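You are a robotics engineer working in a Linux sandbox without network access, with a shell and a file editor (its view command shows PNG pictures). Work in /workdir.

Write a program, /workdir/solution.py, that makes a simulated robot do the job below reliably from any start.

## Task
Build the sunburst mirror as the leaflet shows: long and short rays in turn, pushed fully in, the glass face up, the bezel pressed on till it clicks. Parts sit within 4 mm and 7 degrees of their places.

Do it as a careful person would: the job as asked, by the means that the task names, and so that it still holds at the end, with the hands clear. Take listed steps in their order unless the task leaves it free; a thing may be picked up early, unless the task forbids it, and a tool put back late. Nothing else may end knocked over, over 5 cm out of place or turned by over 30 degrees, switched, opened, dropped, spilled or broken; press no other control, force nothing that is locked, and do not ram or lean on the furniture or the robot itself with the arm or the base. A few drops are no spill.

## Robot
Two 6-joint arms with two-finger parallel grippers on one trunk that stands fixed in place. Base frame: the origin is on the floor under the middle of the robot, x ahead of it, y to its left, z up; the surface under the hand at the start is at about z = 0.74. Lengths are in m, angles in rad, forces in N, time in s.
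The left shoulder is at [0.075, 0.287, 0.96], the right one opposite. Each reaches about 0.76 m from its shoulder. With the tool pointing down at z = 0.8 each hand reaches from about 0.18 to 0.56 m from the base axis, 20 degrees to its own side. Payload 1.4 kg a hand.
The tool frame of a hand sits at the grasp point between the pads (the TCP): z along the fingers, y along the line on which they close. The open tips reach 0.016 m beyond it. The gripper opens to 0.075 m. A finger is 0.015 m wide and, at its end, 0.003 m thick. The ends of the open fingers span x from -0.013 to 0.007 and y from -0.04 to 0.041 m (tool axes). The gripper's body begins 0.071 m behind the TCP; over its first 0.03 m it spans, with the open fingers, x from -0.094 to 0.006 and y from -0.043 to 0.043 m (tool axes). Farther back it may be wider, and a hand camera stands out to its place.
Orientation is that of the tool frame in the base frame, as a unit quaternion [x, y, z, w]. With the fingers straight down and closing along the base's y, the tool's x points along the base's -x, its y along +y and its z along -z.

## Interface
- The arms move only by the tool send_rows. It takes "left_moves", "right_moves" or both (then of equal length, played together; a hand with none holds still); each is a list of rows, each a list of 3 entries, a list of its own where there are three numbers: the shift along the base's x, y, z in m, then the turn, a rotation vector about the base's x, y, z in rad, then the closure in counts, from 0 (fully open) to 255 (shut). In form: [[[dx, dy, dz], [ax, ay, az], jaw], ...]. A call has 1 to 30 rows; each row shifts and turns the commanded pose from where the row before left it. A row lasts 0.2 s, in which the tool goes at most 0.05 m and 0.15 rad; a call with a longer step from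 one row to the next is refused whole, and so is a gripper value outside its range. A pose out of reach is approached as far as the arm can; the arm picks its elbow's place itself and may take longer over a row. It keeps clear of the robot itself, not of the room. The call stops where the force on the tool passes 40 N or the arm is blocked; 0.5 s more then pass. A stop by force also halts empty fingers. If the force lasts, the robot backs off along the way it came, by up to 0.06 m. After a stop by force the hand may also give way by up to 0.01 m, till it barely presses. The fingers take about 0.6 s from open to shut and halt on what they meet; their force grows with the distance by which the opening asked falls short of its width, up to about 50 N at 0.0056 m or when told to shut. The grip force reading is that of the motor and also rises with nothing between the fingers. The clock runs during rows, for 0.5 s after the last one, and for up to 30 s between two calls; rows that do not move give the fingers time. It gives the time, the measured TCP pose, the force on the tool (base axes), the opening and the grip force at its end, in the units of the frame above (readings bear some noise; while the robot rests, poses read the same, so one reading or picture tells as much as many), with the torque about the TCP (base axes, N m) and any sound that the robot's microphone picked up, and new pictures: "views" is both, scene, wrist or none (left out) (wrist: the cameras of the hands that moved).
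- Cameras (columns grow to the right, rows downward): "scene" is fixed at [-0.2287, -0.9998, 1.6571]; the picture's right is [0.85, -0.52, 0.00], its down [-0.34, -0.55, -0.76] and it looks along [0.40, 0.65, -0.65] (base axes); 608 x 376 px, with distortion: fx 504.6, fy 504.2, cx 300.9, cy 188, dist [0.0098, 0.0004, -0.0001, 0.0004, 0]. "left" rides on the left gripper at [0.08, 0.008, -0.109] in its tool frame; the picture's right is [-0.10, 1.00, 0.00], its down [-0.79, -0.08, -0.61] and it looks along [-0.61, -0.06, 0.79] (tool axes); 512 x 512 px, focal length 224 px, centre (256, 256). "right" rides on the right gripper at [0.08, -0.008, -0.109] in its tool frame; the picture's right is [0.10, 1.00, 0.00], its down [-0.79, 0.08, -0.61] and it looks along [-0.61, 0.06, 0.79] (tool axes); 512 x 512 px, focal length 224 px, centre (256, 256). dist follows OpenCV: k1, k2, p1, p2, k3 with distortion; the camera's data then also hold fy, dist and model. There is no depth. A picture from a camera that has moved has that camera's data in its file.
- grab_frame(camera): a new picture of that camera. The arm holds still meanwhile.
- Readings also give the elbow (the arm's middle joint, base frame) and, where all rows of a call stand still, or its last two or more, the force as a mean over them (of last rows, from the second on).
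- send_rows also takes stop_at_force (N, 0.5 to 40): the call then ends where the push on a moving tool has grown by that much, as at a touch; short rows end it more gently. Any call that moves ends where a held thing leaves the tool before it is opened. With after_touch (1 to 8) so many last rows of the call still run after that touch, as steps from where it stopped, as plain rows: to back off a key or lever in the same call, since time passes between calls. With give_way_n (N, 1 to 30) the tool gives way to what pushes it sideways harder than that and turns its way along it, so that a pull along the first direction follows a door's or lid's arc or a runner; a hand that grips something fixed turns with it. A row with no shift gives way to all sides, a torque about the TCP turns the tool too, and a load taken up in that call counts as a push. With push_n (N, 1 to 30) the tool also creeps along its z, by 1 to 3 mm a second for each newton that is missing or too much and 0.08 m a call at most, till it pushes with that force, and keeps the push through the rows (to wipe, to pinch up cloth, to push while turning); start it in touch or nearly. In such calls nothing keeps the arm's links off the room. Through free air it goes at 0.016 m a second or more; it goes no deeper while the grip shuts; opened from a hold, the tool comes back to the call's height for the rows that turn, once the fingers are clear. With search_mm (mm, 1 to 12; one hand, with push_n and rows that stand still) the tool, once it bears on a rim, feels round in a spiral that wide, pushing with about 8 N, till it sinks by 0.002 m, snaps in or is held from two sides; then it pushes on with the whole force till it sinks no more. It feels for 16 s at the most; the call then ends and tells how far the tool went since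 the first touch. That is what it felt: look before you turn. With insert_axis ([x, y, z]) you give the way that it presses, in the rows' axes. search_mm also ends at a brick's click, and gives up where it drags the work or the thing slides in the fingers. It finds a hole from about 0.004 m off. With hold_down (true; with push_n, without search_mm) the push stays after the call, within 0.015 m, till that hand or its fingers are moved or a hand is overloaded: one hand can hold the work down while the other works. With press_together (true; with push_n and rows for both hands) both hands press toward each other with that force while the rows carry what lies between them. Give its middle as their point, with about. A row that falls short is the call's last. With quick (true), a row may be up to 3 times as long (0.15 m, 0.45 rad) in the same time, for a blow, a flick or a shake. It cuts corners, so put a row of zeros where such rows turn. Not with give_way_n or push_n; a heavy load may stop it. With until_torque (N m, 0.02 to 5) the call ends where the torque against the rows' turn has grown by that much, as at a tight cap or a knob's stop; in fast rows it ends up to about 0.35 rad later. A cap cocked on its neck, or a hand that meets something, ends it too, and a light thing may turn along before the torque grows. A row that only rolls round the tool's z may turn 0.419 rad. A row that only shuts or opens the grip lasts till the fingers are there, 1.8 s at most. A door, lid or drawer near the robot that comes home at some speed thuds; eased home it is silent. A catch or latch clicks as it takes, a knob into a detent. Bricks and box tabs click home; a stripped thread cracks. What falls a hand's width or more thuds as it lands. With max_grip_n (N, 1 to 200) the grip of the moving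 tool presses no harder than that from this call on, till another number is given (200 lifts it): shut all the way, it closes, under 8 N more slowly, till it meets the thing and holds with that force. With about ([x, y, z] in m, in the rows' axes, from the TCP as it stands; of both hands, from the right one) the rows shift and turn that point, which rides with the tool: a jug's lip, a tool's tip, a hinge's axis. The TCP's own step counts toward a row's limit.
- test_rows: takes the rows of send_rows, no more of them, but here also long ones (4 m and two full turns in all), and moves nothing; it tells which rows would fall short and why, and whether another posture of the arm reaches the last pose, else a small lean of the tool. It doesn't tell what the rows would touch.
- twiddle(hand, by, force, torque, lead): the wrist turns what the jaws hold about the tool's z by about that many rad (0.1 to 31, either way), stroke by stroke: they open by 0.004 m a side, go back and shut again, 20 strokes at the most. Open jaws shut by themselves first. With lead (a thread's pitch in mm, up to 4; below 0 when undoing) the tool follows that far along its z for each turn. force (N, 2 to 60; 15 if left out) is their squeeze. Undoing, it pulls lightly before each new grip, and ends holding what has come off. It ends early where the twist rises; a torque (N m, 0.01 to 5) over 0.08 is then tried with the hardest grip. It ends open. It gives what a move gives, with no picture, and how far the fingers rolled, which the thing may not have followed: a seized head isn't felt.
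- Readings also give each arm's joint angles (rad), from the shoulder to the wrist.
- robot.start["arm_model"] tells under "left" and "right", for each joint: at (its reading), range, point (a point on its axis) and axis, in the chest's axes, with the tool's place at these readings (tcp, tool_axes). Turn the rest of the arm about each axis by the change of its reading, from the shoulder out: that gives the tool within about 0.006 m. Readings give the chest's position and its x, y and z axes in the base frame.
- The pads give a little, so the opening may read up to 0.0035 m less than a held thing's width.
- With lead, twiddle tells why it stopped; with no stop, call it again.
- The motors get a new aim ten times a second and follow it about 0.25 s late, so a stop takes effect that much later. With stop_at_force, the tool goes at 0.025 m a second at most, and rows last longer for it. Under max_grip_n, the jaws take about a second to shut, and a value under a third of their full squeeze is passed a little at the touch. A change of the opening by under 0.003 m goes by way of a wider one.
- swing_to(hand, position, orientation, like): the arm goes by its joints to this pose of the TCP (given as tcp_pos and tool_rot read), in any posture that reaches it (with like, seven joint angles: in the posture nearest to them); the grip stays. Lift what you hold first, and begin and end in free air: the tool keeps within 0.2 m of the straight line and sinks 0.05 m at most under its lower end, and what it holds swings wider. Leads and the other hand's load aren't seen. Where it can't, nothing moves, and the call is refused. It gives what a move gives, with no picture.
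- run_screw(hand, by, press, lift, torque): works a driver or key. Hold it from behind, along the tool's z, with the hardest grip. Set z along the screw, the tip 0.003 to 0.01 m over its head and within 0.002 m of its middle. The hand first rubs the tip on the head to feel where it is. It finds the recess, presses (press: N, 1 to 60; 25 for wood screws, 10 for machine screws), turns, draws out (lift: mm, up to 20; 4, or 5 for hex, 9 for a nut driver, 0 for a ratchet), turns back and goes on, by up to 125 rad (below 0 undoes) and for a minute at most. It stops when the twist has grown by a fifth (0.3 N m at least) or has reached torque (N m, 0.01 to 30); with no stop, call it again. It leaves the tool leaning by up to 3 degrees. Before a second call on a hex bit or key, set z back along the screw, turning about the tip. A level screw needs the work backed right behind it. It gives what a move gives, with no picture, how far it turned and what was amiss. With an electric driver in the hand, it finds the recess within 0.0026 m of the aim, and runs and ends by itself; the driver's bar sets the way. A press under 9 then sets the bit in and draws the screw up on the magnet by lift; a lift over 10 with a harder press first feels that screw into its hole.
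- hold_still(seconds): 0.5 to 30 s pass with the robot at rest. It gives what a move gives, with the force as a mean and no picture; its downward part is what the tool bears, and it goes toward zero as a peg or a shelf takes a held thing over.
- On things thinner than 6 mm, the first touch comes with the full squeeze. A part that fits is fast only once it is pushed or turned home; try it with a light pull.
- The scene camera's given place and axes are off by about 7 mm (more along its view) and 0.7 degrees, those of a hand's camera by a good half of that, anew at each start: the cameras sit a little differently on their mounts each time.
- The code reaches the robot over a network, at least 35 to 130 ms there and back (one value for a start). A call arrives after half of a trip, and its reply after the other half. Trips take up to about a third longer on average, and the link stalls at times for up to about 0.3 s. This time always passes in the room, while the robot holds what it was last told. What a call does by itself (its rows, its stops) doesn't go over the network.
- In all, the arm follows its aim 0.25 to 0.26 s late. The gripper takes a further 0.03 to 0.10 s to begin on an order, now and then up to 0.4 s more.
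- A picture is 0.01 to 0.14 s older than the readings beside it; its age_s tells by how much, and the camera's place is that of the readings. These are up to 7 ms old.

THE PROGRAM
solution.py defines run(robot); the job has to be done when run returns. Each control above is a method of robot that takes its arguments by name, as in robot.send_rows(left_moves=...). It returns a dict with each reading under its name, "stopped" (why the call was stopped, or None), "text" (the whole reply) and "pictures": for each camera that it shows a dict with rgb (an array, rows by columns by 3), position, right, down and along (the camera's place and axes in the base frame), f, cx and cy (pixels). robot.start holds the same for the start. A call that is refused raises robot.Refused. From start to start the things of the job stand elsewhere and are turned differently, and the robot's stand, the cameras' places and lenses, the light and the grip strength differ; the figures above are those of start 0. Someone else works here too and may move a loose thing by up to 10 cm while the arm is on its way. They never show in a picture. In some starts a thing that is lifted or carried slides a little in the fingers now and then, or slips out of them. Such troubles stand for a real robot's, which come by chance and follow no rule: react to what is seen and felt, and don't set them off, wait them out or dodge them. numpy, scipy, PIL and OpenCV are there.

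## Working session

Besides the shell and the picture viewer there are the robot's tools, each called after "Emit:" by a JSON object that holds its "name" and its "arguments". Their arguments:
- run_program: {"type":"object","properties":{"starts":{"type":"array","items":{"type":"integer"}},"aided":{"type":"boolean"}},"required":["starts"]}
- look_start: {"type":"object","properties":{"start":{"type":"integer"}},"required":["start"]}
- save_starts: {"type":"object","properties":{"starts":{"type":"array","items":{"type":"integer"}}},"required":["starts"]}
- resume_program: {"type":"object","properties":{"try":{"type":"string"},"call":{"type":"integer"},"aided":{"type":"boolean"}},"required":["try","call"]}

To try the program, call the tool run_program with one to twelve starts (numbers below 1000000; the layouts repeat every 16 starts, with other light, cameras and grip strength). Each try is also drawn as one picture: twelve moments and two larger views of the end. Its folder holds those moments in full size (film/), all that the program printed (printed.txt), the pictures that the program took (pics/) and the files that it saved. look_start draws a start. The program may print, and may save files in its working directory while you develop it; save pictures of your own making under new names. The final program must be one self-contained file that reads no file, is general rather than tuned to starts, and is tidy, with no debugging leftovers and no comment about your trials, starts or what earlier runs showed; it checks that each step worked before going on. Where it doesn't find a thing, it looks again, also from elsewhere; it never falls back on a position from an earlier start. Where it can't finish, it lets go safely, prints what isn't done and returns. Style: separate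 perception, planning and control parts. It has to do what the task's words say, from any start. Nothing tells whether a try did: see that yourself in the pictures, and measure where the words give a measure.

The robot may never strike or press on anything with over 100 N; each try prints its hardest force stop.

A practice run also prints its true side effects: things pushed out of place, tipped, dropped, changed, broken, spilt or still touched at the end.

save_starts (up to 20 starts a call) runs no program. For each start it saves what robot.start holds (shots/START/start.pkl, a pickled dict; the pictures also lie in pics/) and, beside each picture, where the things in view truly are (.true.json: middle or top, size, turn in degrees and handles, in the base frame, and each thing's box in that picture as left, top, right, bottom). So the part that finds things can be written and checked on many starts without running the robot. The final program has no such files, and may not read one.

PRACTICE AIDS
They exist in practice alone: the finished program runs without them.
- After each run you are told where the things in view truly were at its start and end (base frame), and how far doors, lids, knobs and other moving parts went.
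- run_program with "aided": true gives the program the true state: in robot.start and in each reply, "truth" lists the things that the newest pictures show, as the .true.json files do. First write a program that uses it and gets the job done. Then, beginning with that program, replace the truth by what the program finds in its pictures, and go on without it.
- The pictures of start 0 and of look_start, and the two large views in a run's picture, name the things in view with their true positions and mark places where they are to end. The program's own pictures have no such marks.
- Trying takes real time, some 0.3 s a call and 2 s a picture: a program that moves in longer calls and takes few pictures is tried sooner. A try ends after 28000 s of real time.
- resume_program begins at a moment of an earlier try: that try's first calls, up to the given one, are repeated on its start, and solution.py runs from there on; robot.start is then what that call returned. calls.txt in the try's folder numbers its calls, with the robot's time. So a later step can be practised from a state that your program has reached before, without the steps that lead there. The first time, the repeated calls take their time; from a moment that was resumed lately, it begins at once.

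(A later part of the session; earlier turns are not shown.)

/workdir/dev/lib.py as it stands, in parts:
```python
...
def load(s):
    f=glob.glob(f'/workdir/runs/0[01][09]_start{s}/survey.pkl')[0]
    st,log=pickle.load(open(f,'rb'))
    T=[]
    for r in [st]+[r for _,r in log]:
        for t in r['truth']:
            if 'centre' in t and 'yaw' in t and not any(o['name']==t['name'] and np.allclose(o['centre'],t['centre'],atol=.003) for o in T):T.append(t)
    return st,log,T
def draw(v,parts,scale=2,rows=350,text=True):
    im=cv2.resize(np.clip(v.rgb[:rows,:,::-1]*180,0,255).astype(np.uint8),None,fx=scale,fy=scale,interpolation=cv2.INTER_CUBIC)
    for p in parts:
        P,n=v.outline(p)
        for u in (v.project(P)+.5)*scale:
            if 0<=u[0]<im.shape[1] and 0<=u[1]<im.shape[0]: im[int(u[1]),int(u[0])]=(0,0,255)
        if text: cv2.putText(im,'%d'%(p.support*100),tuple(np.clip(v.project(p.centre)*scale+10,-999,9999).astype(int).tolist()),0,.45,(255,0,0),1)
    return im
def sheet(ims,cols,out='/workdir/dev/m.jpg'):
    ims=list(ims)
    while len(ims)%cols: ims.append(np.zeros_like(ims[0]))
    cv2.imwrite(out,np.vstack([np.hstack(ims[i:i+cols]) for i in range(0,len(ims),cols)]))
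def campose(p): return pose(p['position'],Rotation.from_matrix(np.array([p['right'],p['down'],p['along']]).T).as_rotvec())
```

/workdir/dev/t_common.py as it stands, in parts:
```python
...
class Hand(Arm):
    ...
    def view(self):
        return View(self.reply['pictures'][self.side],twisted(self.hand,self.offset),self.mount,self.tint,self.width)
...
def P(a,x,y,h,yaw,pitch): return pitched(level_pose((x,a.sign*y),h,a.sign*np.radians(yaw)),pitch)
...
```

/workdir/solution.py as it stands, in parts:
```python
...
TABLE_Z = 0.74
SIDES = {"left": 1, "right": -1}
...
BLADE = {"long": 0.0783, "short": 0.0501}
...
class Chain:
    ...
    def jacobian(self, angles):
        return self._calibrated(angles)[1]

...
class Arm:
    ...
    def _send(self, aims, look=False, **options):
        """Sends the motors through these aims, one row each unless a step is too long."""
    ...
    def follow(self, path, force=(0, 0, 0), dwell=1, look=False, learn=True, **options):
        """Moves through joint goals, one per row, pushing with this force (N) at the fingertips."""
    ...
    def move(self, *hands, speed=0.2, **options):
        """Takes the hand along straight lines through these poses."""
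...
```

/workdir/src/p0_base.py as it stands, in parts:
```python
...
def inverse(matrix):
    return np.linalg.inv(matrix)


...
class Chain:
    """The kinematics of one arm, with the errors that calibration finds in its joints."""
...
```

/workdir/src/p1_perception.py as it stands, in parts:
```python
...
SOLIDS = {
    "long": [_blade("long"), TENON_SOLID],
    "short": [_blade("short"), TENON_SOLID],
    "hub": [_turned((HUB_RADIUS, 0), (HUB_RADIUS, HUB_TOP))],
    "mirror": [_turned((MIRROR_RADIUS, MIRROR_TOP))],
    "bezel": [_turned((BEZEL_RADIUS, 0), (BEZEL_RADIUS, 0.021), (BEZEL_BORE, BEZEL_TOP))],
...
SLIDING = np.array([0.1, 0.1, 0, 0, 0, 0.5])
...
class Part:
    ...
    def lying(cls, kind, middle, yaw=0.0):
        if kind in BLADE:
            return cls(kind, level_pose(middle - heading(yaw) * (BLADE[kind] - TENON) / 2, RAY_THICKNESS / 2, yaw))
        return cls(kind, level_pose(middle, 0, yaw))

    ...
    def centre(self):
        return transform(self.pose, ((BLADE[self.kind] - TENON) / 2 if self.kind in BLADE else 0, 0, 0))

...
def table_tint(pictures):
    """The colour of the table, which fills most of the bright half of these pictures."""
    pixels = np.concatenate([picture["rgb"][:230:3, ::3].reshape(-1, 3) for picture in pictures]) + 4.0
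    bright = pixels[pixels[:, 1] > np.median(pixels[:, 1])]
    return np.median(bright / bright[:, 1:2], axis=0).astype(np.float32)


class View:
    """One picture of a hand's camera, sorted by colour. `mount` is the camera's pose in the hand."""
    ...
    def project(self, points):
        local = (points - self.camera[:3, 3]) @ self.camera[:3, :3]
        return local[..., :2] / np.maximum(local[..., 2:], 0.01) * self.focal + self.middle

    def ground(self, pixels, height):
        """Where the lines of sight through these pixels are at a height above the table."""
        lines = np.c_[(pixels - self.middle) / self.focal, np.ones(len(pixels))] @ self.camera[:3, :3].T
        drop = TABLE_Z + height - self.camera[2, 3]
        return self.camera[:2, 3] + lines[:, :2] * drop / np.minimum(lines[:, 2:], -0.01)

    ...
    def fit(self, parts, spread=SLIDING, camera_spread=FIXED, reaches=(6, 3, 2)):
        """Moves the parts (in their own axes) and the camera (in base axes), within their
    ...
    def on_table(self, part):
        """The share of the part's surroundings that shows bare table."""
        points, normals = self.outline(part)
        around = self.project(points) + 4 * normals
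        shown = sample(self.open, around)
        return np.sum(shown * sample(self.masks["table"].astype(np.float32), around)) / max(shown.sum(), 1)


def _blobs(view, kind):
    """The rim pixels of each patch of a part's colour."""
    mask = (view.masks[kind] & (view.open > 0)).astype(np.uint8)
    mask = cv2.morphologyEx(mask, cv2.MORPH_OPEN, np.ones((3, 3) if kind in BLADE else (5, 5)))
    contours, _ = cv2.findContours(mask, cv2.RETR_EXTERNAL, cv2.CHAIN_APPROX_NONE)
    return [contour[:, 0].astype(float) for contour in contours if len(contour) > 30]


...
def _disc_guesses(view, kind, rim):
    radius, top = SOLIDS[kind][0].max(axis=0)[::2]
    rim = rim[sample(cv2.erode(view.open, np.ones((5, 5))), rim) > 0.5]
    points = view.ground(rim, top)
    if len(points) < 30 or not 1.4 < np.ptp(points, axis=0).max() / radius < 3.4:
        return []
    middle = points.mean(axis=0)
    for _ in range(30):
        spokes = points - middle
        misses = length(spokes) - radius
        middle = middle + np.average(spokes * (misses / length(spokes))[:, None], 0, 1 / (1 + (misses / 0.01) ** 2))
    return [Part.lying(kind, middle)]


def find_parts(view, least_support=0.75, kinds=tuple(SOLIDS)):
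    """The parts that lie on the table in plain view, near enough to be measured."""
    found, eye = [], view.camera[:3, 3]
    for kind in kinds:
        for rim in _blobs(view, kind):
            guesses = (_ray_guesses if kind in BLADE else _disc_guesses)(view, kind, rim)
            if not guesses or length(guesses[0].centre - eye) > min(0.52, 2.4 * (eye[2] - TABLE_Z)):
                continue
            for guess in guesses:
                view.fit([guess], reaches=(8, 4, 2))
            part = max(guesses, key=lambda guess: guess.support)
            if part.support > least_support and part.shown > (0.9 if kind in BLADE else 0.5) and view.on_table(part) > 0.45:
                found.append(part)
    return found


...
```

View /workdir/dev/m.png

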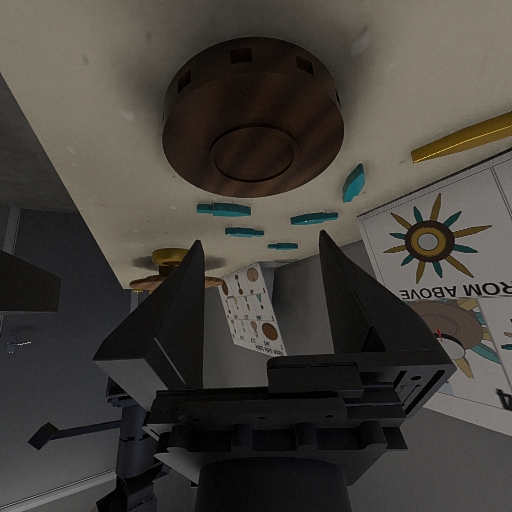

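```bash
cd /workdir; cat >> dev/lib.py <<'E'
def masks(v,rows=350):
    im=np.clip(v.rgb[:rows,:,::-1]*180,0,255).astype(np.uint8)
    for k,c in dict(table=(200,255,200),hub=(0,0,255),long=(0,255,255),short=(255,255,0),mirror=(255,0,0)).items(): im[v.masks[k][:rows]]=c
    im[v.open[:rows]==0]//=2
    return im
E
python3 - <<'E'
import sys;sys.path.insert(0,'dev')
from lib import *
from lib import _blobs,_disc_guesses
st,K,S=pickle.load(open('runs/011_start8/keep.pkl','rb'));h,r=K[-1];p=r['pictures'][h];ch=Chain(st,h);m0=inverse(ch.hand)@campose(st['pictures'][h])
v=View(p,campose(p)@inverse(m0),m0,table_tint([p]),.075);G=[g for rim in _blobs(v,'hub') for g in _disc_guesses(v,'hub',rim)];a=draw(v,G,1)
for g in G:v.fit([g],reaches=(8,4,2));print(g.support,g.shown,v.on_table(g))
sheet([masks(v),a,draw(v,G,1)],3);print(p['rgb'][36:80:3,265],p['rgb'][100,156:172:2])
E
```

```text
0.19206389072589908 1.0 0.12268379
0.19706236125891452 1.0 0.46049803
[[55 52 46]
 [19 11  6]
 [21 15 10]
 [25 19 12]
 [26 18 13]
 [25 19 13]
 [23 16 11]
 [20 13  9]
 [18 13  8]
 [21 14  9]
 [20 13  9]
 [23 17 12]
 [32 22 18]
 [28 18 12]
 [32 21 14]] [[62 59 51]
 [62 57 51]
 [59 55 48]
 [54 51 45]
 [39 36 29]
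 [38 35 27]
 [36 30 24]
 [33 28 22]]
```

View /workdir/dev/m.jpg

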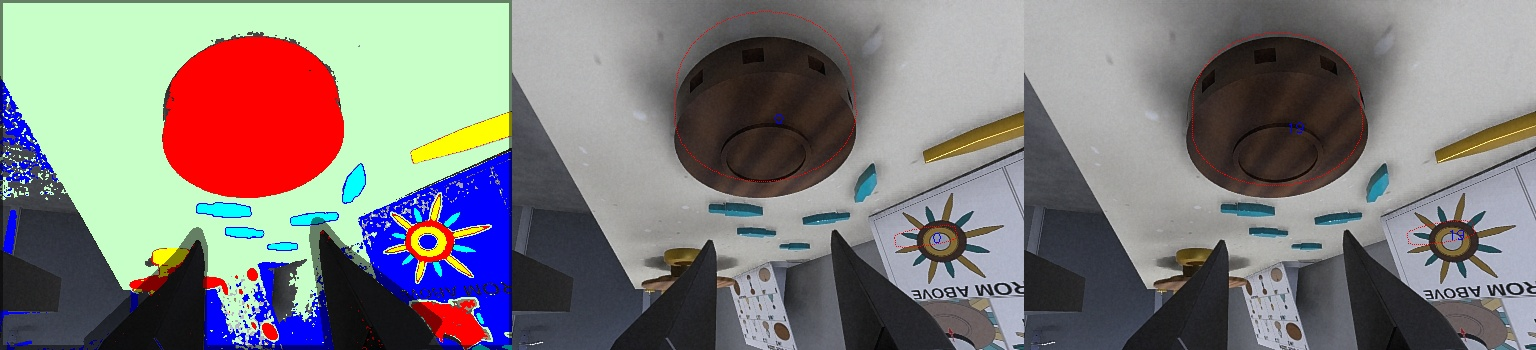

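```bash
cd /workdir; python3 - <<'E'
s=open('src/p1_perception.py').read()
s=s.replace("""    radius, top = SOLIDS[kind][0].max(axis=0)[::2]
""","""    radius, height = SOLIDS[kind][0][:, 0].max(), SOLIDS[kind][0][:, 2].mean()
""").replace("points = view.ground(rim, top)","points = view.ground(rim, height)")
s=s.replace("""            for guess in guesses:
                view.fit([guess], reaches=(8, 4, 2))
""","""            height = guesses[0].centre[2] - TABLE_Z
            for guess in guesses:
                view.fit([guess], SLIDING + (0, 0, 0.002, 0, 0, 0), reaches=(8, 4, 2) if kind in BLADE else (16, 8, 4, 2))
""").replace("""                found.append(part)
""","""                found.append(Part.lying(kind, view.ground(view.project(part.centre[None]), height)[0], part.yaw))
""")
open('src/p1_perception.py','w').write(s)
E
cat src/p[0-3]*.py dev/t_common.py dev/t_ins.py > solution.py
```

```text
(no output)
```

Emit:
{"name": "run_program", "arguments": {"starts": [8], "aided": true}}

```text
start 8: the program ran to its end; ended at 94 s after 39 calls; force stops 0; side effects: none; picture: runs/012_start8/film.png
truly, at the start (base frame, m): mirror hub middle [0.37, -0.005, 0.752], turned -88.0 degrees; long gold ray middle [0.494, 0.269, 0.746], turned -157.0 degrees; short teal ray middle [0.507, -0.026, 0.746], turned 127.0 degrees; long gold ray middle [0.358, 0.521, 0.746], turned 176.0 degrees; short teal ray middle [0.392, -0.133, 0.746], turned 11.0 degrees; long gold ray middle [0.541, 0.076, 0.746], turned -119.0 degrees; short teal ray middle [0.307, 0.186, 0.746], turned -154.0 degrees; long gold ray middle [0.491, 0.153, 0.746], turned 5.0 degrees; short teal ray middle [0.457, -0.21, 0.746], turned -176.0 degrees; long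 gold ray middle [0.486, 0.45, 0.746], turned 7.0 degrees; short teal ray middle [0.579, -0.274, 0.746], turned 14.0 degrees; long gold ray middle [0.357, 0.28, 0.746], turned 17.0 degrees; short teal ray middle [0.532, -0.119, 0.746], turned -144.0 degrees; round mirror middle [0.355, 0.42, 0.747], turned -180.0 degrees; gold bezel middle [0.367, -0.407, 0.752], turned 118.0 degrees; oak table top middle [0.4, -0.55, 0.796], turned -90.0 degrees
truly, at the end (base frame, m): mirror hub middle [0.327, -0.091, 0.752], turned -93.0 degrees; long gold ray middle [0.494, 0.269, 0.746], turned -157.0 degrees; short teal ray middle [0.507, -0.026, 0.746], turned 127.0 degrees; long gold ray middle [0.358, 0.521, 0.746], turned 176.0 degrees; short teal ray middle [0.393, -0.137, 0.746], turned 23.0 degrees; long gold ray middle [0.541, 0.076, 0.746], turned -119.0 degrees; short teal ray middle [0.307, 0.186, 0.746], turned -154.0 degrees; long gold ray middle [0.491, 0.152, 0.746], turned 4.0 degrees; long gold ray middle [0.486, 0.45, 0.746], turned 7.0 degrees; short teal ray middle [0.579, -0.274, 0.746], turned 14.0 degrees; long gold ray middle [0.383, 0.011, 0.746], turned 48.0 degrees; short teal ray middle [0.532, -0.119, 0.746], turned -144.0 degrees; round mirror middle [0.355, 0.42, 0.747], turned -180.0 degrees; gold bezel middle [0.367, -0.407, 0.752], turned 118.0 degrees; oak table top middle [0.4, -0.55, 0.796], turned -90.0 degrees; leaflet middle [0.662, 0.11, 0.887], turned -90.0 degrees
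truly, parts that move: brown mailer right inner wall turns from 90 (shut) to 0 (open) degrees: -0 at the start, -0 to -0 on the way, -0 at the end
```

```bash
cd /workdir; cat $(ls -d runs/* | tail -1)/log.txt
```

```text
15 parts
  level 3 [ 0.3  0.3 -2.8  0.5 -0.4 -0. ]
sockets 2.153000949864183 0.1839738082207328 [0. 0.] ([0.37, -0.005, 0.752], -88.0, 0)
  level 3 [ 0.3  0.5 -3.3  0.6 -0.4 -0. ]
sockets 2.048025835959856 0.10258851922178568 [1.  9.3] ([0.37, -0.005, 0.752], -88.0, 0)
  level 5 [ 0.9 -0.9 -1.  -0.1 -0.7  0. ]
picked 0.0161 [-17.5   0.2   4.    0.3  -0.3  -0.7] 0.9620136044192338 0.5616438356164384
  hub [367.5  -4.1] 2.13 like 0.87 sup 1.00 [ 0.8 -0.7 -2.8  0.  -0.7  0. ] ([0.37, -0.005, 0.752], -88.0, 0)
  hub [366.5  -3.4] 1.92 like 0.79 sup 1.00 [ 0.7 -0.4 -1.4  0.2 -0.6  0. ] ([0.37, -0.005, 0.752], -88.0, 0)
([0.431, 0.102, 0.754], 63.0, 1)
  hub [366.6  -3.1] 1.73 like 0.76 sup 1.00 [ 0.5 -0.2 -2.   0.3 -0.5  0. ] ([0.37, -0.005, 0.752], -88.0, 0)
  hub [366.7  -2.8] 1.79 like 0.77 sup 1.00 [ 0.5  0.1 -2.   0.4 -0.5  0. ] ([0.37, -0.005, 0.752], -88.0, 0)
regrip [-16.6  -0.2   3.   -0.2  -0.3  -0.7] 0.6551919328146331
  hub [367.2  -3. ] 1.94 like 0.76 sup 0.98 [ 0.4  0.3 -3.6  0.5 -0.5  0. ] ([0.37, -0.005, 0.752], -88.0, 0)
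27 [28.  -0.5 -3.1  0.1  0.   0.2] seen [28.1 -0.6 -0.3] F [-1.2  0.6 -2.2] ([0.426, 0.102, 0.752], 63.0, 7)
  hub [367.1  -3.1] 1.94 like 0.75 sup 0.98 [ 0.4  0.5 -3.4  0.6 -0.5  0. ] ([0.37, -0.005, 0.752], -88.0, 0)
26 [27.4 -0.3 -2.7  0.2 -0.   0.1] seen [27.6 -0.2  0.5] F [-0.6  0.7 -2. ] ([0.426, 0.101, 0.752], 63.0, 7)
  hub [367.4  -2.6] 2.01 like 0.75 sup 0.99 [ 0.4  0.6 -3.   0.6 -0.5 -0. ] ([0.37, -0.005, 0.752], -88.0, 0)
25 [26.2 -0.3 -2.5  0.2 -0.1 -0.1] seen [26.8 -0.4 -0.7] F [ 3.  -1.1 -1.5] ([0.425, 0.1, 0.752], 63.0, 7)
  hub [367.3  -2.8] 1.78 like 0.75 sup 0.99 [ 0.4  0.8 -3.   0.7 -0.5 -0. ] ([0.37, -0.005, 0.752], -88.0, 0)
24 [25.1  4.7 -4.6  0.8 -0.1 -0. ] seen [27.6  4.8  1. ] F [ 4.2 -1.  -1. ] ([0.421, 0.101, 0.75], 62.0, 7)
  hub [367.3  -2.5] 1.62 like 0.75 sup 1.00 [ 0.4  0.9 -2.8  0.8 -0.5 -0. ] ([0.37, -0.005, 0.752], -88.0, 0)
22 [22.5  5.  -4.5  0.9 -0.2 -0.2] seen [22.9  5.3 -1.7] F [-2.   1.  -0.2] ([0.42, 0.099, 0.75], 62.0, 7)
  hub [367.4  -2.4] 1.73 like 0.76 sup 1.00 [ 0.5  0.8 -2.3  0.8 -0.5 -0. ] ([0.37, -0.005, 0.752], -88.0, 0)
19 [21.1  5.  -4.4  0.9 -0.2 -0.4] seen [21.6  5.2 -1.8] F [-1.2  1.6 -0.2] ([0.419, 0.098, 0.75], 62.0, 7)
  hub [367.   -2.7] 1.61 like 0.76 sup 1.00 [ 0.5  0.9 -2.3  0.8 -0.5 -0. ] ([0.37, -0.005, 0.752], -88.0, 0)
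16 [20.8  4.9 -4.4  0.9 -0.2 -0.1] seen [22.   5.  -1.2] F [0.5 1.4 0.9] ([0.419, 0.097, 0.75], 62.0, 7)
  hub [364.6  -7.7] 1.39 like 0.77 sup 1.00 [ 0.6  0.9 -2.3  0.8 -0.5 -0. ] ([0.367, -0.01, 0.752], -88.0, 0)
12 [20.7  5.5 -4.4  0.9 -0.2 -0.3] seen [21.8  5.8 -1.8] F [0.3 1.1 0.5] ([0.417, 0.092, 0.75], 62.0, 7)
  hub [361.5 -16.3] 0.56 like 0.79 sup 1.00 [ 0.6  1.  -2.6  0.8 -0.5 -0. ] ([0.363, -0.018, 0.752], -89.0, 0)
8 [20.5  6.7 -4.2  0.7 -0.2  0.5] seen [32.2  6.8  1. ] F [-2.7  2.6  0.8] ([0.413, 0.084, 0.75], 61.0, 7)
  hub [356.5 -30.9] -1.39 like 0.81 sup 1.00 [ 0.6  0.8 -3.7  0.7 -0.6  0. ] ([0.358, -0.032, 0.753], -91.0, 1)
4 [20.5  7.  -3.4  0.1 -0.2  1.4] seen [33.   8.   1.2] F [-3.   2.7 -0.1] ([0.411, 0.068, 0.752], 60.0, 7)
  hub [347.4 -48.1] -3.31 like 0.84 sup 1.00 [ 0.6  0.9 -2.8  0.8 -0.6 -0. ] ([0.35, -0.05, 0.752], -93.0, 0)
0 [20.8  4.7  0.9 -0.2 -0.2  1.2] seen [32.8  3.7  2.8] F [-3.   3.2  0.9] ([0.408, 0.048, 0.756], 59.0, 7)
  hub [335.8 -68.1] -3.17 like 0.86 sup 1.00 [ 0.6  1.  -2.9  0.8 -0.6 -0. ] ([0.339, -0.07, 0.752], -93.0, 0)
-3 [20.7  3.6  0.4  0.  -0.3 -0.9] seen [32.3  3.3 -0.3] F [-4.   4.   1.1] ([0.398, 0.027, 0.755], 57.0, 7)
  hub [324.2 -89.3] -3.34 like 0.86 sup 1.00 [ 0.6  1.  -3.2  0.8 -0.6 -0. ] ([0.327, -0.091, 0.752], -93.0, 0)
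-6 [20.4  1.2  0.2 -0.4 -0.2 -0.2] seen [31.2  1.2  0.3] F [-3.2  3.8  1.1] ([0.388, 0.004, 0.755], 57.0, 7)
time_s: 91.4
left_tcp_pos: [0.3784, -0.0142, 0.7693]
left_tool_rot: [-0.489, 0.872, -0.026, -0.014]
left_contact_force: [-2.7, 3.3, -0.2]
left_mean force: [-3.24, 3.82, 1.11]
left_torque: [-0.02, -0.03, -0.02]
left_grip_width: 0.0159
left_finger_force: 57.7
left_joint angles: [0.663, 0.829, 0.0, 1.529, 0.745, 1.524, 1.688]
left_elbow: [0.2289, 0.1679, 1.1381]
right_tcp_pos: [0.2685, -0.3596, 0.926]
right_tool_rot: [-0.008, 1.0, 0.001, 0.001]
right_contact_force: [2.5, -0.7, -0.8]
right_mean force: [1.7, -0.5, 0.14]
right_torque: [-0.07, -0.03, 0.0]
right_grip_width: 0.075
right_finger_force: 0.0
right_joint angles: [-0.23, -0.026, 0.0, 2.066, 1.1, 1.567, -0.248]
right_elbow: [0.073, -0.303, 1.224]
left joints allow a turn about the tool's z of: [3.84, -0.349]
chest position: [0.0001, -0.0001, 0.9599]
chest axes: [[1.0, 0.0, 0.0], [0.0, 1.0, 0.0], [0.0, 0.0, 1.0]]
  hub [326.  -89.2] -3.13 like 0.90 sup 0.98 [ 0.6  1.  -4.2  0.8 -0.6 -0. ] ([0.327, -0.091, 0.752], -93.0, 0)
([0.383, 0.011, 0.746], 48.0, 0)
```

```bash
cd /workdir; cat > dev/t_fine.py <<'E'
def run(robot):
    rng=np.random.default_rng(1);R=[]
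    arms={s:Hand(robot,s) for s in SIDES}
    for a in arms.values(): a.move(P(a,.27,.36,.17,0,0))
    for a in arms.values():
        def rec(tag): R.append((a.side,tag,a.aim.copy(),a.goal.copy(),a.direction.copy(),a.angles.copy(),a.reply[a.side+'_tcp_pos'],a.reply[a.side+'_tool_rot'],a.force))
        for i in range(14):
            a.move(P(a,rng.uniform(.27,.45),rng.uniform(.1,.33),rng.uniform(.06,.13),rng.uniform(-90,60),0),dwell=2);rec('far')
        for i in range(10):
            a.move(P(a,.41+rng.uniform(-.02,.02),.11+rng.uniform(-.02,.02),rng.uniform(.05,.08),70,0),dwell=2,speed=.06);rec('near')
        for j in (0,1,2,3):
            base=a.aim.copy();base[j]=a.angles[j]
            for d in list(range(0,41,8))+[42,44,46]+list(range(24,-41,-8))+[-42,-44,-46,0]:
                aim=base.copy();aim[j]+=d/1e3*(1 if j in(1,2) else .6);a._send([aim,aim]);rec('j%d'%j)
        a.move(P(a,.27,.36,.17,0,0))
    pickle.dump((robot.start,R),open('fine.pkl','wb'))
E
cat src/p[0-3]*.py dev/t_common.py dev/t_fine.py > solution.py
```

```text
(no output)
```

Emit:
{"name": "run_program", "arguments": {"starts": [8,3], "aided": true}}

```text
start 8: the program ran to its end; ended at 323 s after 231 calls; force stops 0; side effects: none; picture: runs/013_start8/film.png
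truly, at the start (base frame, m): mirror hub middle [0.37, -0.005, 0.752], turned -88.0 degrees; long gold ray middle [0.494, 0.269, 0.746], turned -157.0 degrees; short teal ray middle [0.507, -0.026, 0.746], turned 127.0 degrees; long gold ray middle [0.358, 0.521, 0.746], turned 176.0 degrees; short teal ray middle [0.392, -0.133, 0.746], turned 11.0 degrees; long gold ray middle [0.541, 0.076, 0.746], turned -119.0 degrees; short teal ray middle [0.307, 0.186, 0.746], turned -154.0 degrees; long gold ray middle [0.491, 0.153, 0.746], turned 5.0 degrees; short teal ray middle [0.457, -0.21, 0.746], turned -176.0 degrees; long gold ray middle [0.486, 0.45, 0.746], turned 7.0 degrees; short teal ray middle [0.579, -0.274, 0.746], turned 14.0 degrees; long gold ray middle [0.357, 0.28, 0.746], turned 17.0 degrees; short teal ray middle [0.532, -0.119, 0.746], turned -144.0 degrees; round mirror middle [0.355, 0.42, 0.747], turned -180.0 degrees; gold bezel middle [0.367, -0.407, 0.752], turned 118.0 degrees; oak table top middle [0.4, -0.55, 0.796], turned -90.0 degrees
truly, at the end (base frame, m): mirror hub middle [0.37, -0.005, 0.752], turned -88.0 degrees; long gold ray middle [0.494, 0.269, 0.746], turned -157.0 degrees; short teal ray middle [0.507, -0.026, 0.746], turned 127.0 degrees; long gold ray middle [0.358, 0.521, 0.746], turned 176.0 degrees; short teal ray middle [0.392, -0.133, 0.746], turned 11.0 degrees; long gold ray middle [0.541, 0.076, 0.746], turned -119.0 degrees; short teal ray middle [0.307, 0.186, 0.746], turned -154.0 degrees; long gold ray middle [0.491, 0.153, 0.746], turned 5.0 degrees; short teal ray middle [0.457, -0.21, 0.746], turned -176.0 degrees; long gold ray middle [0.486, 0.45, 0.746], turned 7.0 degrees; short teal ray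 middle [0.579, -0.274, 0.746], turned 14.0 degrees; long gold ray middle [0.357, 0.28, 0.746], turned 17.0 degrees; short teal ray middle [0.532, -0.119, 0.746], turned -144.0 degrees; round mirror middle [0.355, 0.42, 0.747], turned -180.0 degrees; gold bezel middle [0.367, -0.407, 0.752], turned 118.0 degrees; oak table top middle [0.4, -0.55, 0.796], turned -90.0 degrees

start 3: the program ran to its end; ended at 345 s after 231 calls; force stops 0; side effects: none; picture: runs/013_start3/film.png
truly, at the start (base frame, m): mirror hub middle [0.312, -0.063, 0.752], turned -25.0 degrees; long gold ray middle [0.266, 0.198, 0.746], turned -25.0 degrees; short teal ray middle [0.248, -0.241, 0.746], turned 68.0 degrees; long gold ray middle [0.404, 0.114, 0.746], turned -5.0 degrees; short teal ray middle [0.373, -0.344, 0.746], turned -7.0 degrees; long gold ray middle [0.42, 0.27, 0.746], turned 85.0 degrees; short teal ray middle [0.49, -0.111, 0.746], turned -26.0 degrees; long gold ray middle [0.491, 0.178, 0.746], turned -8.0 degrees; short teal ray middle [0.587, -0.268, 0.746], turned 56.0 degrees; long gold ray middle [0.371, 0.461, 0.746], turned 107.0 degrees; short teal ray middle [0.474, -0.367, 0.746], turned -38.0 degrees; long gold ray middle [0.285, 0.107, 0.746], turned -156.0 degrees; short teal ray middle [0.37, 0.166, 0.746], turned -176.0 degrees; round mirror middle [0.449, 0.041, 0.747], turned -71.0 degrees; gold bezel middle [0.429, -0.242, 0.752], turned -83.0 degrees; stopper pack middle [0.285, 0.56, 0.75], turned -95.0 degrees
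truly, at the end (base frame, m): mirror hub middle [0.312, -0.063, 0.752], turned -25.0 degrees; long gold ray middle [0.266, 0.198, 0.746], turned -25.0 degrees; short teal ray middle [0.248, -0.241, 0.746], turned 68.0 degrees; long gold ray middle [0.404, 0.114, 0.746], turned -5.0 degrees; short teal ray middle [0.373, -0.344, 0.746], turned -7.0 degrees; long gold ray middle [0.42, 0.27, 0.746], turned 85.0 degrees; short teal ray middle [0.49, -0.111, 0.746], turned -26.0 degrees; long gold ray middle [0.491, 0.178, 0.746], turned -8.0 degrees; short teal ray middle [0.587, -0.268, 0.746], turned 56.0 degrees; long gold ray middle [0.371, 0.461, 0.746], turned 107.0 degrees; short teal ray middle [0.474, -0.367, 0.746], turned -38.0 degrees; long gold ray middle [0.285, 0.107, 0.746], turned -156.0 degrees; short teal ray middle [0.37, 0.166, 0.746], turned -176.0 degrees; round mirror middle [0.449, 0.041, 0.747], turned -71.0 degrees; gold bezel middle [0.429, -0.242, 0.752], turned -83.0 degrees; stopper pack middle [0.285, 0.56, 0.75], turned -95.0 degrees
```

```bash
cd /workdir; python3 - <<'E'
import sys;sys.path.insert(0,'dev')
from lib import *
for s in (8,3):
    st,R=pickle.load(open(f'runs/013_start{s}/fine.pkl','rb'))
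    for h in SIDES:
        print(s,h);X=[r for r in R if r[0]==h]
        for j in range(5):
            for d in(-1,1):
                f=lambda t:' '.join('%d'%round((r[2][j]-r[5][j])*1e3) for r,p in zip(X[1:],X) if r[1]==t and r[4][j]==d and (r[5][j]-p[5][j])*d>.004)
                print('  j',j,d,f('far'),'|',f('near'))
        if h=='left':
          for j in range(4):
            Y=[r for r in X if r[1]=='j%d'%j];print('  sweep',j,' '.join('%d'%round((r[5][j]-Y[0][2][j])*1e3) for r in Y))
E
```

```text
8 left
  j 0 -1 -4 -6 -8 -8 -6 1 -4 | -7 -8 -8 -12
  j 0 1 4 4 3 4 5 2 | 6 3 4 4 2 4
  j 1 -1 -22 -14 -24 -22 | -26 -34 -24 -31
  j 1 1 16 16 20 23 17 20 12 | 21 21 18 23
  j 2 -1 -15 -14 -17 -18 -27 -11 -20 | -32 -30 -30 -31 -29
  j 2 1 6 14 12 19 16 11 | 3 5 0 3 7
  j 3 -1 8 -2 -4 -9 -5 0 | 10 6 7 8 10
  j 3 1 -7 5 7 8 8 1 8 | 22 13 21 18
  j 4 -1  | -1
  j 4 1  | 
  sweep 0 4 7 7 12 19 23 23 25 25 19 19 16 12 6 2 -3 -7 -12 -12 -12 -17 -1
  sweep 1 0 1 1 1 14 21 21 22 24 22 22 21 21 21 15 12 -6 -7 -11 -13 -14 -11
  sweep 2 0 9 14 21 26 33 40 40 40 40 33 33 23 19 9 2 -7 -14 -17 -19 -29 -2
  sweep 3 -2 -2 -2 0 0 3 2 2 2 0 2 2 -5 -5 -11 -14 -19 -24 -24 -26 -26 -24
8 right
  j 0 -1 -5 -5 -6 -7 -8 -10 -4 | -7 -7 -7 -6 -7
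  j 0 1 5 8 -2 8 0 9 | 8 9 6 7
  j 1 -1 -26 -21 -21 -25 -26 -24 -26 -20 | -26 -25 -27 -24 -24
  j 1 1 23 21 23 17 23 | 20 24 21 18
  j 2 -1 -20 -22 -17 -20 -18 -18 | -20 -20 -23 -24 -19
  j 2 1 8 10 12 12 11 13 | 8 4 8 6 9
  j 3 -1 -7 -8 -7 -11 3 -4 | -5 1 -5 -5
  j 3 1 7 -3 4 11 -4 | 9 6 7 12
  j 4 -1  | 
  j 4 1  | 
3 left
  j 0 -1 -4 -9 -11 -8 -11 -6 -5 | -12 -5 -8 -7
  j 0 1 10 5 0 9 8 7 | 6 6 7 7 3 6
  j 1 -1 -26 -12 -20 -22 | -29 -32 -33 -31 -32
  j 1 1 22 19 22 15 23 20 14 | 21 18 20 20
  j 2 -1 -16 -19 -14 -18 -9 -13 -10 | -17 -20 -22 -17 -20
  j 2 1 9 11 6 16 12 11 | 9 7 12 10 7
  j 3 -1 7 -5 1 -13 -1 -7 | 2 -3 -4 -5 4
  j 3 1 -2 10 7 12 7 2 9 | 16 8 13 13
  j 4 -1  | 
  j 4 1  | 
  sweep 0 2 4 5 7 12 12 12 16 17 14 12 11 11 2 -2 -2 -10 -16 -16 -16 -16 -10
  sweep 1 0 1 1 8 17 22 22 22 31 29 29 29 28 26 24 8 -2 -9 -9 -9 -9 -7
  sweep 2 0 0 0 9 25 28 28 34 39 39 30 20 16 0 -3 -15 -15 -24 -24 -24 -31 -1
  sweep 3 0 0 0 2 2 3 3 5 5 5 3 3 3 3 -2 -4 -4 -18 -19 -19 -19 -18
3 right
  j 0 -1 -5 -9 -7 -4 -8 -8 -4 | -9 -8 -8 -7 -9
  j 0 1 7 8 4 11 4 5 | 8 8 7 5
  j 1 -1 -27 -22 -17 -29 -25 -28 -13 -21 | -31 -32 -28 -30 -29
  j 1 1 25 21 23 22 23 | 22 22 16 23
  j 2 -1 -22 -17 -13 -19 -15 -18 | -14 -16 -10 -20
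  j 2 1 10 12 11 12 11 6 | 15 12 7 17 12
  j 3 -1 -10 -5 -8 -10 -5 -3 | -13 -1 -12 -13
  j 3 1 8 2 7 13 -2 | 7 5 4 6
  j 4 -1  | 
  j 4 1  | 
```

```bash
cd /workdir; python3 - <<'E'
import sys;sys.path.insert(0,'dev')
from lib import *
np.set_printoptions(precision=1)
st,R=pickle.load(open(f'runs/013_start3/fine.pkl','rb'));ch=Chain(st,'left')
for t in('j2',):
  Y=[r for r in R if r[0]=='left' and r[1]==t]
  for r in Y: print(((r[2]-Y[0][2])*1e3)[:4],((r[5]-Y[0][2])*1e3).round(),(np.array(r[6])-Y[0][6])*1e3,r[8],ch.jacobian(r[5])[:3,:3].T@r[8]/.08)
E
cat dev/explib.py | head -50; sed -n '/^def run/,$p' runs/007_start18/solution.py; head -c 600 runs/013_start3/calls.txt
```

```text
[0. 0. 0. 0.] [-2. -7.  0. -4.  0.  4.] [0. 0. 0.] [ 0.1 -0.4 -0.1] [ 1.5 -0.  -0.9]
[0. 0. 8. 0.] [-2. -7.  0. -4.  1.  4.] [-0.2  0.  -0.2] [0.4 1.2 0.9] [-5.9 -3.9 -2.2]
[ 0.  0. 16.  0.] [-3. -7.  0. -4.  0.  2.] [-0.4  0.4 -0.4] [ 0.1 -0.2  1. ] [ 0.6 -4.8 -3.5]
[ 0.  0. 24.  0.] [-3. -7.  9. -2.  0.  2.] [-3.8  1.3 -2.1] [-0.6  0.   0.9] [ 1.3 -2.8  0.4]
[ 0.  0. 32.  0.] [-2. -7. 25. -4.  0.  2.] [-9.2  3.4 -5.5] [-0.5  0.1  0.2] [0.7 0.2 2. ]
[ 0.  0. 40.  0.] [-3. -6. 28. -2.  0.  2.] [-10.3   3.8  -6.1] [-0.1  0.4  0.8] [-1.4 -3.  -0.9]
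[ 0.  0. 42.  0.] [-3. -6. 28. -2.  0.  2.] [-10.3   3.9  -6.1] [ 0.6 -0.5  1. ] [ 0.7 -5.9 -6.2]
[ 0.  0. 44.  0.] [-2. -6. 34. -2.  0.  2.] [-12.2   4.1  -7.3] [ 1.4 -0.9  0.7] [ 0.6 -6.6 -9.8]
[ 0.  0. 46.  0.] [-3. -6. 39. -4.  0.  2.] [-13.8   5.   -8.3] [ 1.2 -0.5  0.6] [-0.6 -5.4 -8. ]
[ 0.  0. 24.  0.] [-2. -6. 39. -2.  0.  2.] [-14.    4.8  -8.3] [-2.9  1.8  0.3] [-1.   6.1 15.9]
[ 0.  0. 16.  0.] [-2. -6. 30. -2.  0.  2.] [-11.6   3.7  -6.7] [-2.3  0.5  0.4] [ 2.9  3.3 10.5]
[0. 0. 8. 0.] [-2. -6. 20. -2.  0.  2.] [-7.4  2.3 -4.4] [-2.4  0.6  0.3] [ 2.8  4.  11.3]
[0. 0. 0. 0.] [-2. -6. 16. -4.  0.  2.] [-5.7  1.6 -3.7] [-3.3  1.5  1. ] [ 1.   3.3 15.2]
[ 0.  0. -8.  0.] [-2. -6.  0. -2.  0.  4.] [-0.4 -0.1 -0.6] [-3.4  2.1 -0.4] [-1.3 10.  20.2]
[  0.   0. -16.   0.] [-2. -6. -3. -4.  0.  4.] [ 0.7 -0.6  0.1] [-1.7  0.9  0.2] [-0.   3.1  8.7]
[  0.   0. -24.   0.] [ -2.  -6. -15.  -4.   0.   2.] [ 4.8 -2.1  2.8] [-3.3  1.9  0. ] [-0.7  7.7 18.2]
[  0.   0. -32.   0.] [ -2.  -6. -15.  -4.   0.   4.] [ 5.2 -2.1  2.9] [-1.6  0.4  0.4] [1.9 1.5 6.8]
[  0.   0. -40.   0.] [ -2.  -6. -24.  -4.   0.   2.] [ 8.3 -3.4  4.7] [-1.2  0.8 -0.5] [-0.7  5.2  8.2]
[  0.   0. -42.   0.] [ -2.  -6. -24.  -4.   0.   2.] [ 8.4 -3.3  4.7] [-3.5  1.6 -0.6] [ 1.  10.6 20.1]
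[  0.   0. -44.   0.] [ -2.  -6. -24.  -4.   0.   2.] [ 8.5 -3.4  4.8] [-3.   0.6 -0.2] [ 4.2  7.1 15.1]
[  0.   0. -46.   0.] [ -2.  -6. -31.  -4.   0.   2.] [10.  -4.5  6.3] [-3.1  1.3  1. ] [ 1.4  2.1 13.2]
[0. 0. 0. 0.] [-2. -6. -1. -4.  0.  4.] [ 0.  -0.9 -0.3] [ 1.7 -0.3  0.1] [-2.5 -4.  -8.5]
import numpy as np, pickle, time
from scipy.spatial.transform import Rotation as Rot
DOWN=np.diag([-1.,1.,-1.])
def ori(yaw=0,pitch=0,roll=0):
    return Rot.from_euler('z',yaw,degrees=True).as_matrix()@Rot.from_euler('y',-pitch,degrees=True).as_matrix()@Rot.from_euler('x',roll,degrees=True).as_matrix()@DOWN
class X:
    def __init__(s,robot):
        s.r=robot; s.last=robot.start; s.log=[]
        s.p={h:np.array(robot.start[h+'_tcp_pos']) for h in('left','right')}
        s.R={h:Rot.from_quat(robot.start[h+'_tool_rot']).as_matrix() for h in('left','right')}
        s.j={'left':0,'right':0}
        s.things={}
        s.rec('start',robot.start)
    def rec(s,tag,r):
        s.log.append((tag,{h:(s.p[h].copy(),s.R[h].copy()) for h in s.p},r))
    def rows(s,h,p,R,step=.04,n=None):
        d=np.array(p)-s.p[h]; w=Rot.from_matrix(R@s.R[h].T).as_rotvec()
        n=n or max(1,int(np.ceil(max(np.linalg.norm(d)/step,np.linalg.norm(w)/.14))))
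        return [[(d/n).tolist(),(w/n).tolist(),s.j[h]]]*n
    def go(s,h,p=None,R=None,jaw=None,step=.04,tag='',still=0,**k):
        p=s.p[h] if p is None else np.array(p,float); R=s.R[h] if R is None else R
        if jaw is not None: s.j[h]=jaw
        rows=s.rows(h,p,R,step)+[[[0,0,0],[0,0,0],s.j[h]]]*still
        while rows:
            kk=dict(k)
            if len(rows)>30: kk.pop('views',None)
            r=s.r.send_rows(**{h+'_moves':rows[:30]},**kk); rows=rows[30:]
        s.p[h]=p;s.R[h]=R;s.last=r;s.rec(tag,r); s.show(h,r,tag)
        return r
    def show(s,h,r,tag=''):
        e=np.array(r[h+'_tcp_pos'])-s.p[h]; w=Rot.from_matrix(Rot.from_quat(r[h+'_tool_rot']).as_matrix()@s.R[h].T).as_rotvec()
        print(tag,h,'t',r['time_s'],'cmd',s.p[h].round(4),'err mm',(e*1e3).round(1),'deg',np.degrees(w).round(1),'F',r[h+'_contact_force'],'T',r[h+'_torque'],'w',r[h+'_grip_width'],r[h+'_finger_force'],r['stopped'])
    def save(s,name='log.pkl'):
        pickle.dump(s.log,open(name,'wb'))
def run(robot):
    x=X(robot); h='left'; x.show=lambda *a:None
    K=Kin(robot.start,h)
    x.go('right',[.35,-.3,.95],ori())
    for name,d,n,kw in (('a',.0004,20,dict(still=3)),('b',.002,10,dict(still=3)),('c',.002,10,dict(still=3,step=.0005)),('d',.01,6,dict(still=3)),('e',.002,10,dict(still=15))):
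        x.go(h,[.38,.16,.83],ori(70,0))
        x.go(h,[.39,.12,.83],still=3)
        for i in range(n): x.go(h,x.p[h]+np.array([.25,-1,0])*d,tag=name,**kw)
    x.save()
1 1.4 s send_rows
2 4.1 s send_rows
3 6.9 s send_rows
4 11.0 s send_rows
5 13.0 s send_rows
6 15.5 s send_rows
7 17.7 s send_rows
8 21.6 s send_rows
9 25.9 s send_rows
10 27.9 s send_rows
11 32.2 s send_rows
12 38.7 s send_rows
13 40.7 s send_rows
14 44.3 s send_rows
15 46.1 s send_rows
16 52.2 s send_rows
17 58.9 s send_rows
18 65.5 s send_rows
19 68.2 s send_rows
20 70.0 s send_rows
21 71.7 s send_rows
22 73.3 s send_rows
23 75.2 s send_rows
24 76.6 s send_rows
25 78.3 s send_rows
26 80.0 s send_rows
27 81.6 s send_rows
28 83.5 s send_rows
29 84.5 s send_rows
30 85.6 s send_rows
31 86.7 s se
```

```bash
cd /workdir; cat > dev/t_fine.py <<'E'
def run(robot):
    R=[]
    arms={s:Hand(robot,s) for s in SIDES}
    for a in arms.values(): a.move(P(a,.27,.36,.17,0,0))
    a=arms['left']
    def rec(tag): R.append((a.side,tag,a.aim.copy(),a.goal.copy(),a.direction.copy(),a.angles.copy(),a.reply[a.side+'_tcp_pos'],a.reply[a.side+'_tool_rot'],a.force,a.reply[a.side+'_torque']))
    for tag,j,step,n,rows,dw in (('a',2,1,30,1,5),('b',2,5,10,1,5),('c',2,5,10,8,5),('d',1,-1,30,1,5),('e',1,-5,10,8,5),('f',2,1,30,1,1),('g',3,2,25,1,5)):
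        a.move(P(a,.43,.11,.07,70,0),dwell=3);g=a.goal.copy();g[j]+=.03*np.sign(step);a.follow(np.linspace(a.goal,g,5)[1:],dwell=5);rec(tag)
        for i in range(n+4):
            aim=a.aim.copy();aim[j]+=step/1e3*(i<n);a._send(list(np.linspace(a.aim,aim,rows+1)[1:])+[aim]*dw);rec(tag)
    pickle.dump((robot.start,R),open('fine.pkl','wb'))
E
cat src/p[0-3]*.py dev/t_common.py dev/t_fine.py > solution.py
```

```text
(no output)
```

Emit:
{"name": "run_program", "arguments": {"starts": [3], "aided": true}}

```text
start 3: the program ran to its end; ended at 368 s after 189 calls; force stops 0; side effects: none; picture: runs/014_start3/film.png
truly, at the start (base frame, m): mirror hub middle [0.312, -0.063, 0.752], turned -25.0 degrees; long gold ray middle [0.266, 0.198, 0.746], turned -25.0 degrees; short teal ray middle [0.248, -0.241, 0.746], turned 68.0 degrees; long gold ray middle [0.404, 0.114, 0.746], turned -5.0 degrees; short teal ray middle [0.373, -0.344, 0.746], turned -7.0 degrees; long gold ray middle [0.42, 0.27, 0.746], turned 85.0 degrees; short teal ray middle [0.49, -0.111, 0.746], turned -26.0 degrees; long gold ray middle [0.491, 0.178, 0.746], turned -8.0 degrees; short teal ray middle [0.587, -0.268, 0.746], turned 56.0 degrees; long gold ray middle [0.371, 0.461, 0.746], turned 107.0 degrees; short teal ray middle [0.474, -0.367, 0.746], turned -38.0 degrees; long gold ray middle [0.285, 0.107, 0.746], turned -156.0 degrees; short teal ray middle [0.37, 0.166, 0.746], turned -176.0 degrees; round mirror middle [0.449, 0.041, 0.747], turned -71.0 degrees; gold bezel middle [0.429, -0.242, 0.752], turned -83.0 degrees; stopper pack middle [0.285, 0.56, 0.75], turned -95.0 degrees
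truly, at the end (base frame, m): mirror hub middle [0.312, -0.063, 0.752], turned -25.0 degrees; long gold ray middle [0.266, 0.198, 0.746], turned -25.0 degrees; short teal ray middle [0.248, -0.241, 0.746], turned 68.0 degrees; long gold ray middle [0.404, 0.114, 0.746], turned -5.0 degrees; short teal ray middle [0.373, -0.344, 0.746], turned -7.0 degrees; long gold ray middle [0.42, 0.27, 0.746], turned 85.0 degrees; short teal ray middle [0.49, -0.111, 0.746], turned -26.0 degrees; long gold ray middle [0.491, 0.178, 0.746], turned -8.0 degrees; short teal ray middle [0.587, -0.268, 0.746], turned 56.0 degrees; long gold ray middle [0.371, 0.461, 0.746], turned 107.0 degrees; short teal ray middle [0.474, -0.367, 0.746], turned -38.0 degrees; long gold ray middle [0.285, 0.107, 0.746], turned -156.0 degrees; short teal ray middle [0.37, 0.166, 0.746], turned -176.0 degrees; round mirror middle [0.449, 0.041, 0.747], turned -71.0 degrees; gold bezel middle [0.429, -0.242, 0.752], turned -83.0 degrees; leaflet middle [0.623, 0.039, 0.887], turned -91.0 degrees
```

```bash
cd /workdir; cat > dev/fa.py <<'E'
from lib import *
st,R=pickle.load(open(sorted(glob.glob('runs/*/fine.pkl'))[-1],'rb'));ch=Chain(st,'left')
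for t in sorted(set(r[1] for r in R)):
  Y=[r for r in R if r[1]==t];j=abs(Y[-1][2]-Y[0][2]).argmax();f=lambda g:' '.join('%3d'%round(g(r)) for r in Y)
  print(t,j,'\n aim',f(lambda r:(r[2]-Y[0][2])[j]*1e3),'\n q  ',f(lambda r:(r[5]-Y[0][2])[j]*1e3),'\n a-q',f(lambda r:(r[2]-r[5])[j]*1e3),'\n tau',f(lambda r:-((ch.jacobian(r[5]).T@np.r_[r[8],r[9]])[j])/(.08 if j<3 else .01)))
E
python3 dev/fa.py
```

```text
a 2 
 aim   0   1   2   3   4   5   6   7   8   9  10  11  12  13  14  15  16  17  18  19  20  21  22  23  24  25  26  27  28  29  30  30  30  30  30 
 q    -2  -2  -2   1   1   1   3   5   5   6   6   6  10  10  10  12  12  12  12  13  13  13  15  15  17  17  17  20  20  20  20  22  22  22  22 
 a-q   2   3   4   2   3   4   3   2   3   3   4   5   2   3   4   3   4   5   6   6   7   8   7   8   7   8   9   7   8   9  10   8   8   8   8 
 tau   3   0  -1   3   5   4   6   0   2   7   7   0   5   6   4   5   4   2   5   6   5   5   4   7   6   4   4   1   2   2   3   2   3   3   2
b 2 
 aim   0   5  10  15  20  25  30  35  40  45  50  50  50  50  50 
 q   -10   1   1   2   6  13  18  22  29  34  34  36  36  36  37 
 a-q  10   4   9  13  14  12  12  13  11  11  16  14  14  14  13 
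 tau   4   5   0   7   1   7  -1   7  -2   8   6   4   5   6   5
c 2 
 aim   0   5  10  15  20  25  30  35  40  45  50  50  50  50  50 
 q   -15  -3   4   6  11  20  25  30  41  41  50  50  51  51  53 
 a-q  15   8   6   9   9   5   5   5  -1   4   0   0  -1  -1  -3 
 tau   8   7   8   4   8   8   6   5  12   2  11  10  10  10   9
d 1 
 aim   0  -1  -2  -3  -4  -5  -6  -7  -8  -9 -10 -11 -12 -13 -14 -15 -16 -17 -18 -19 -20 -21 -22 -23 -24 -25 -26 -27 -28 -29 -30 -30 -30 -30 -30 
 q    32  26  26  26  26  25  25  25  18  18  18  18  16  16  16  16  14  14  14  12  12  -2  -2  -2  -2  -3  -3  -3  -3  -5  -5  -5  -5  -7  -7 
 a-q -32 -27 -28 -29 -30 -30 -31 -32 -26 -27 -28 -29 -28 -29 -30 -31 -30 -31 -32 -31 -32 -19 -20 -21 -22 -22 -23 -24 -25 -24 -25 -25 -25 -23 -23 
 tau  -6  -4  -5  -6  -6  -7  -7  -8  -2   0  -1  -1  -5  -4  -4  -6  -5  -5  -3  -3  -5   2   0  -2  -2  -4  -5  -4  -6  -4  -4  -3  -3  -2  -3
e 1 
 aim   0  -5 -10 -15 -20 -25 -30 -35 -40 -45 -50 -50 -50 -50 -50 
 q    22  21  21  14  12  12   3   3  -6  -7 -11 -13 -13 -14 -14 
 a-q -22 -26 -31 -29 -32 -37 -33 -38 -34 -38 -39 -37 -37 -36 -36 
 tau   1  -7 -12  -5  -6 -11  -7 -11  -6 -11 -12 -10 -10  -9  -8
f 2 
 aim   0   1   2   3   4   5   6   7   8   9  10  11  12  13  14  15  16  17  18  19  20  21  22  23  24  25  26  27  28  29  30  30  30  30  30 
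 q   -34 -34 -32 -30 -30 -30 -30 -28 -28 -25 -25 -25 -20 -20 -20 -20 -20 -18 -16 -16 -15 -15 -15 -15 -11 -11  -9  -9  -9  -9  -6  -6  -4  -4  -4 
 a-q  34  35  34  33  34  35  36  35  36  34  35  36  32  33  34  35  36  35  34  35  35  36  37  38  35  36  35  36  37  38  36  36  34  34  34 
 tau  10   9  15  11   9   9   8  11  10   5   3  13  11   4   5   9   7   5  14  18   8   8   7   5   5   7   3   3   9  12   8  10   9  10   9
g 3 
 aim   0   2   4   6   8  10  12  14  16  18  20  22  24  26  28  30  32  34  36  38  40  42  44  46  48  50  50  50  50  50 
 q    16  16  16  15  16  16  23  23  23  23  32  32  32  41  41  41  41  46  46  46  51  51  51  51  51  65  65  65  65  65 
 a-q -16 -14 -12  -9  -8  -6 -11  -9  -7  -5 -12 -10  -8 -15 -13 -11  -9 -12 -10  -8 -11  -9  -7  -5  -3 -15 -15 -15 -15 -15 
 tau -77 -44 -49 -21 -18  -4 -50 -47 -16 -23 -45 -41 -39 -70 -57 -22 -15 -46 -29 -35 -52 -54 -27 -24 -26 -57 -39 -38 -38 -41
```

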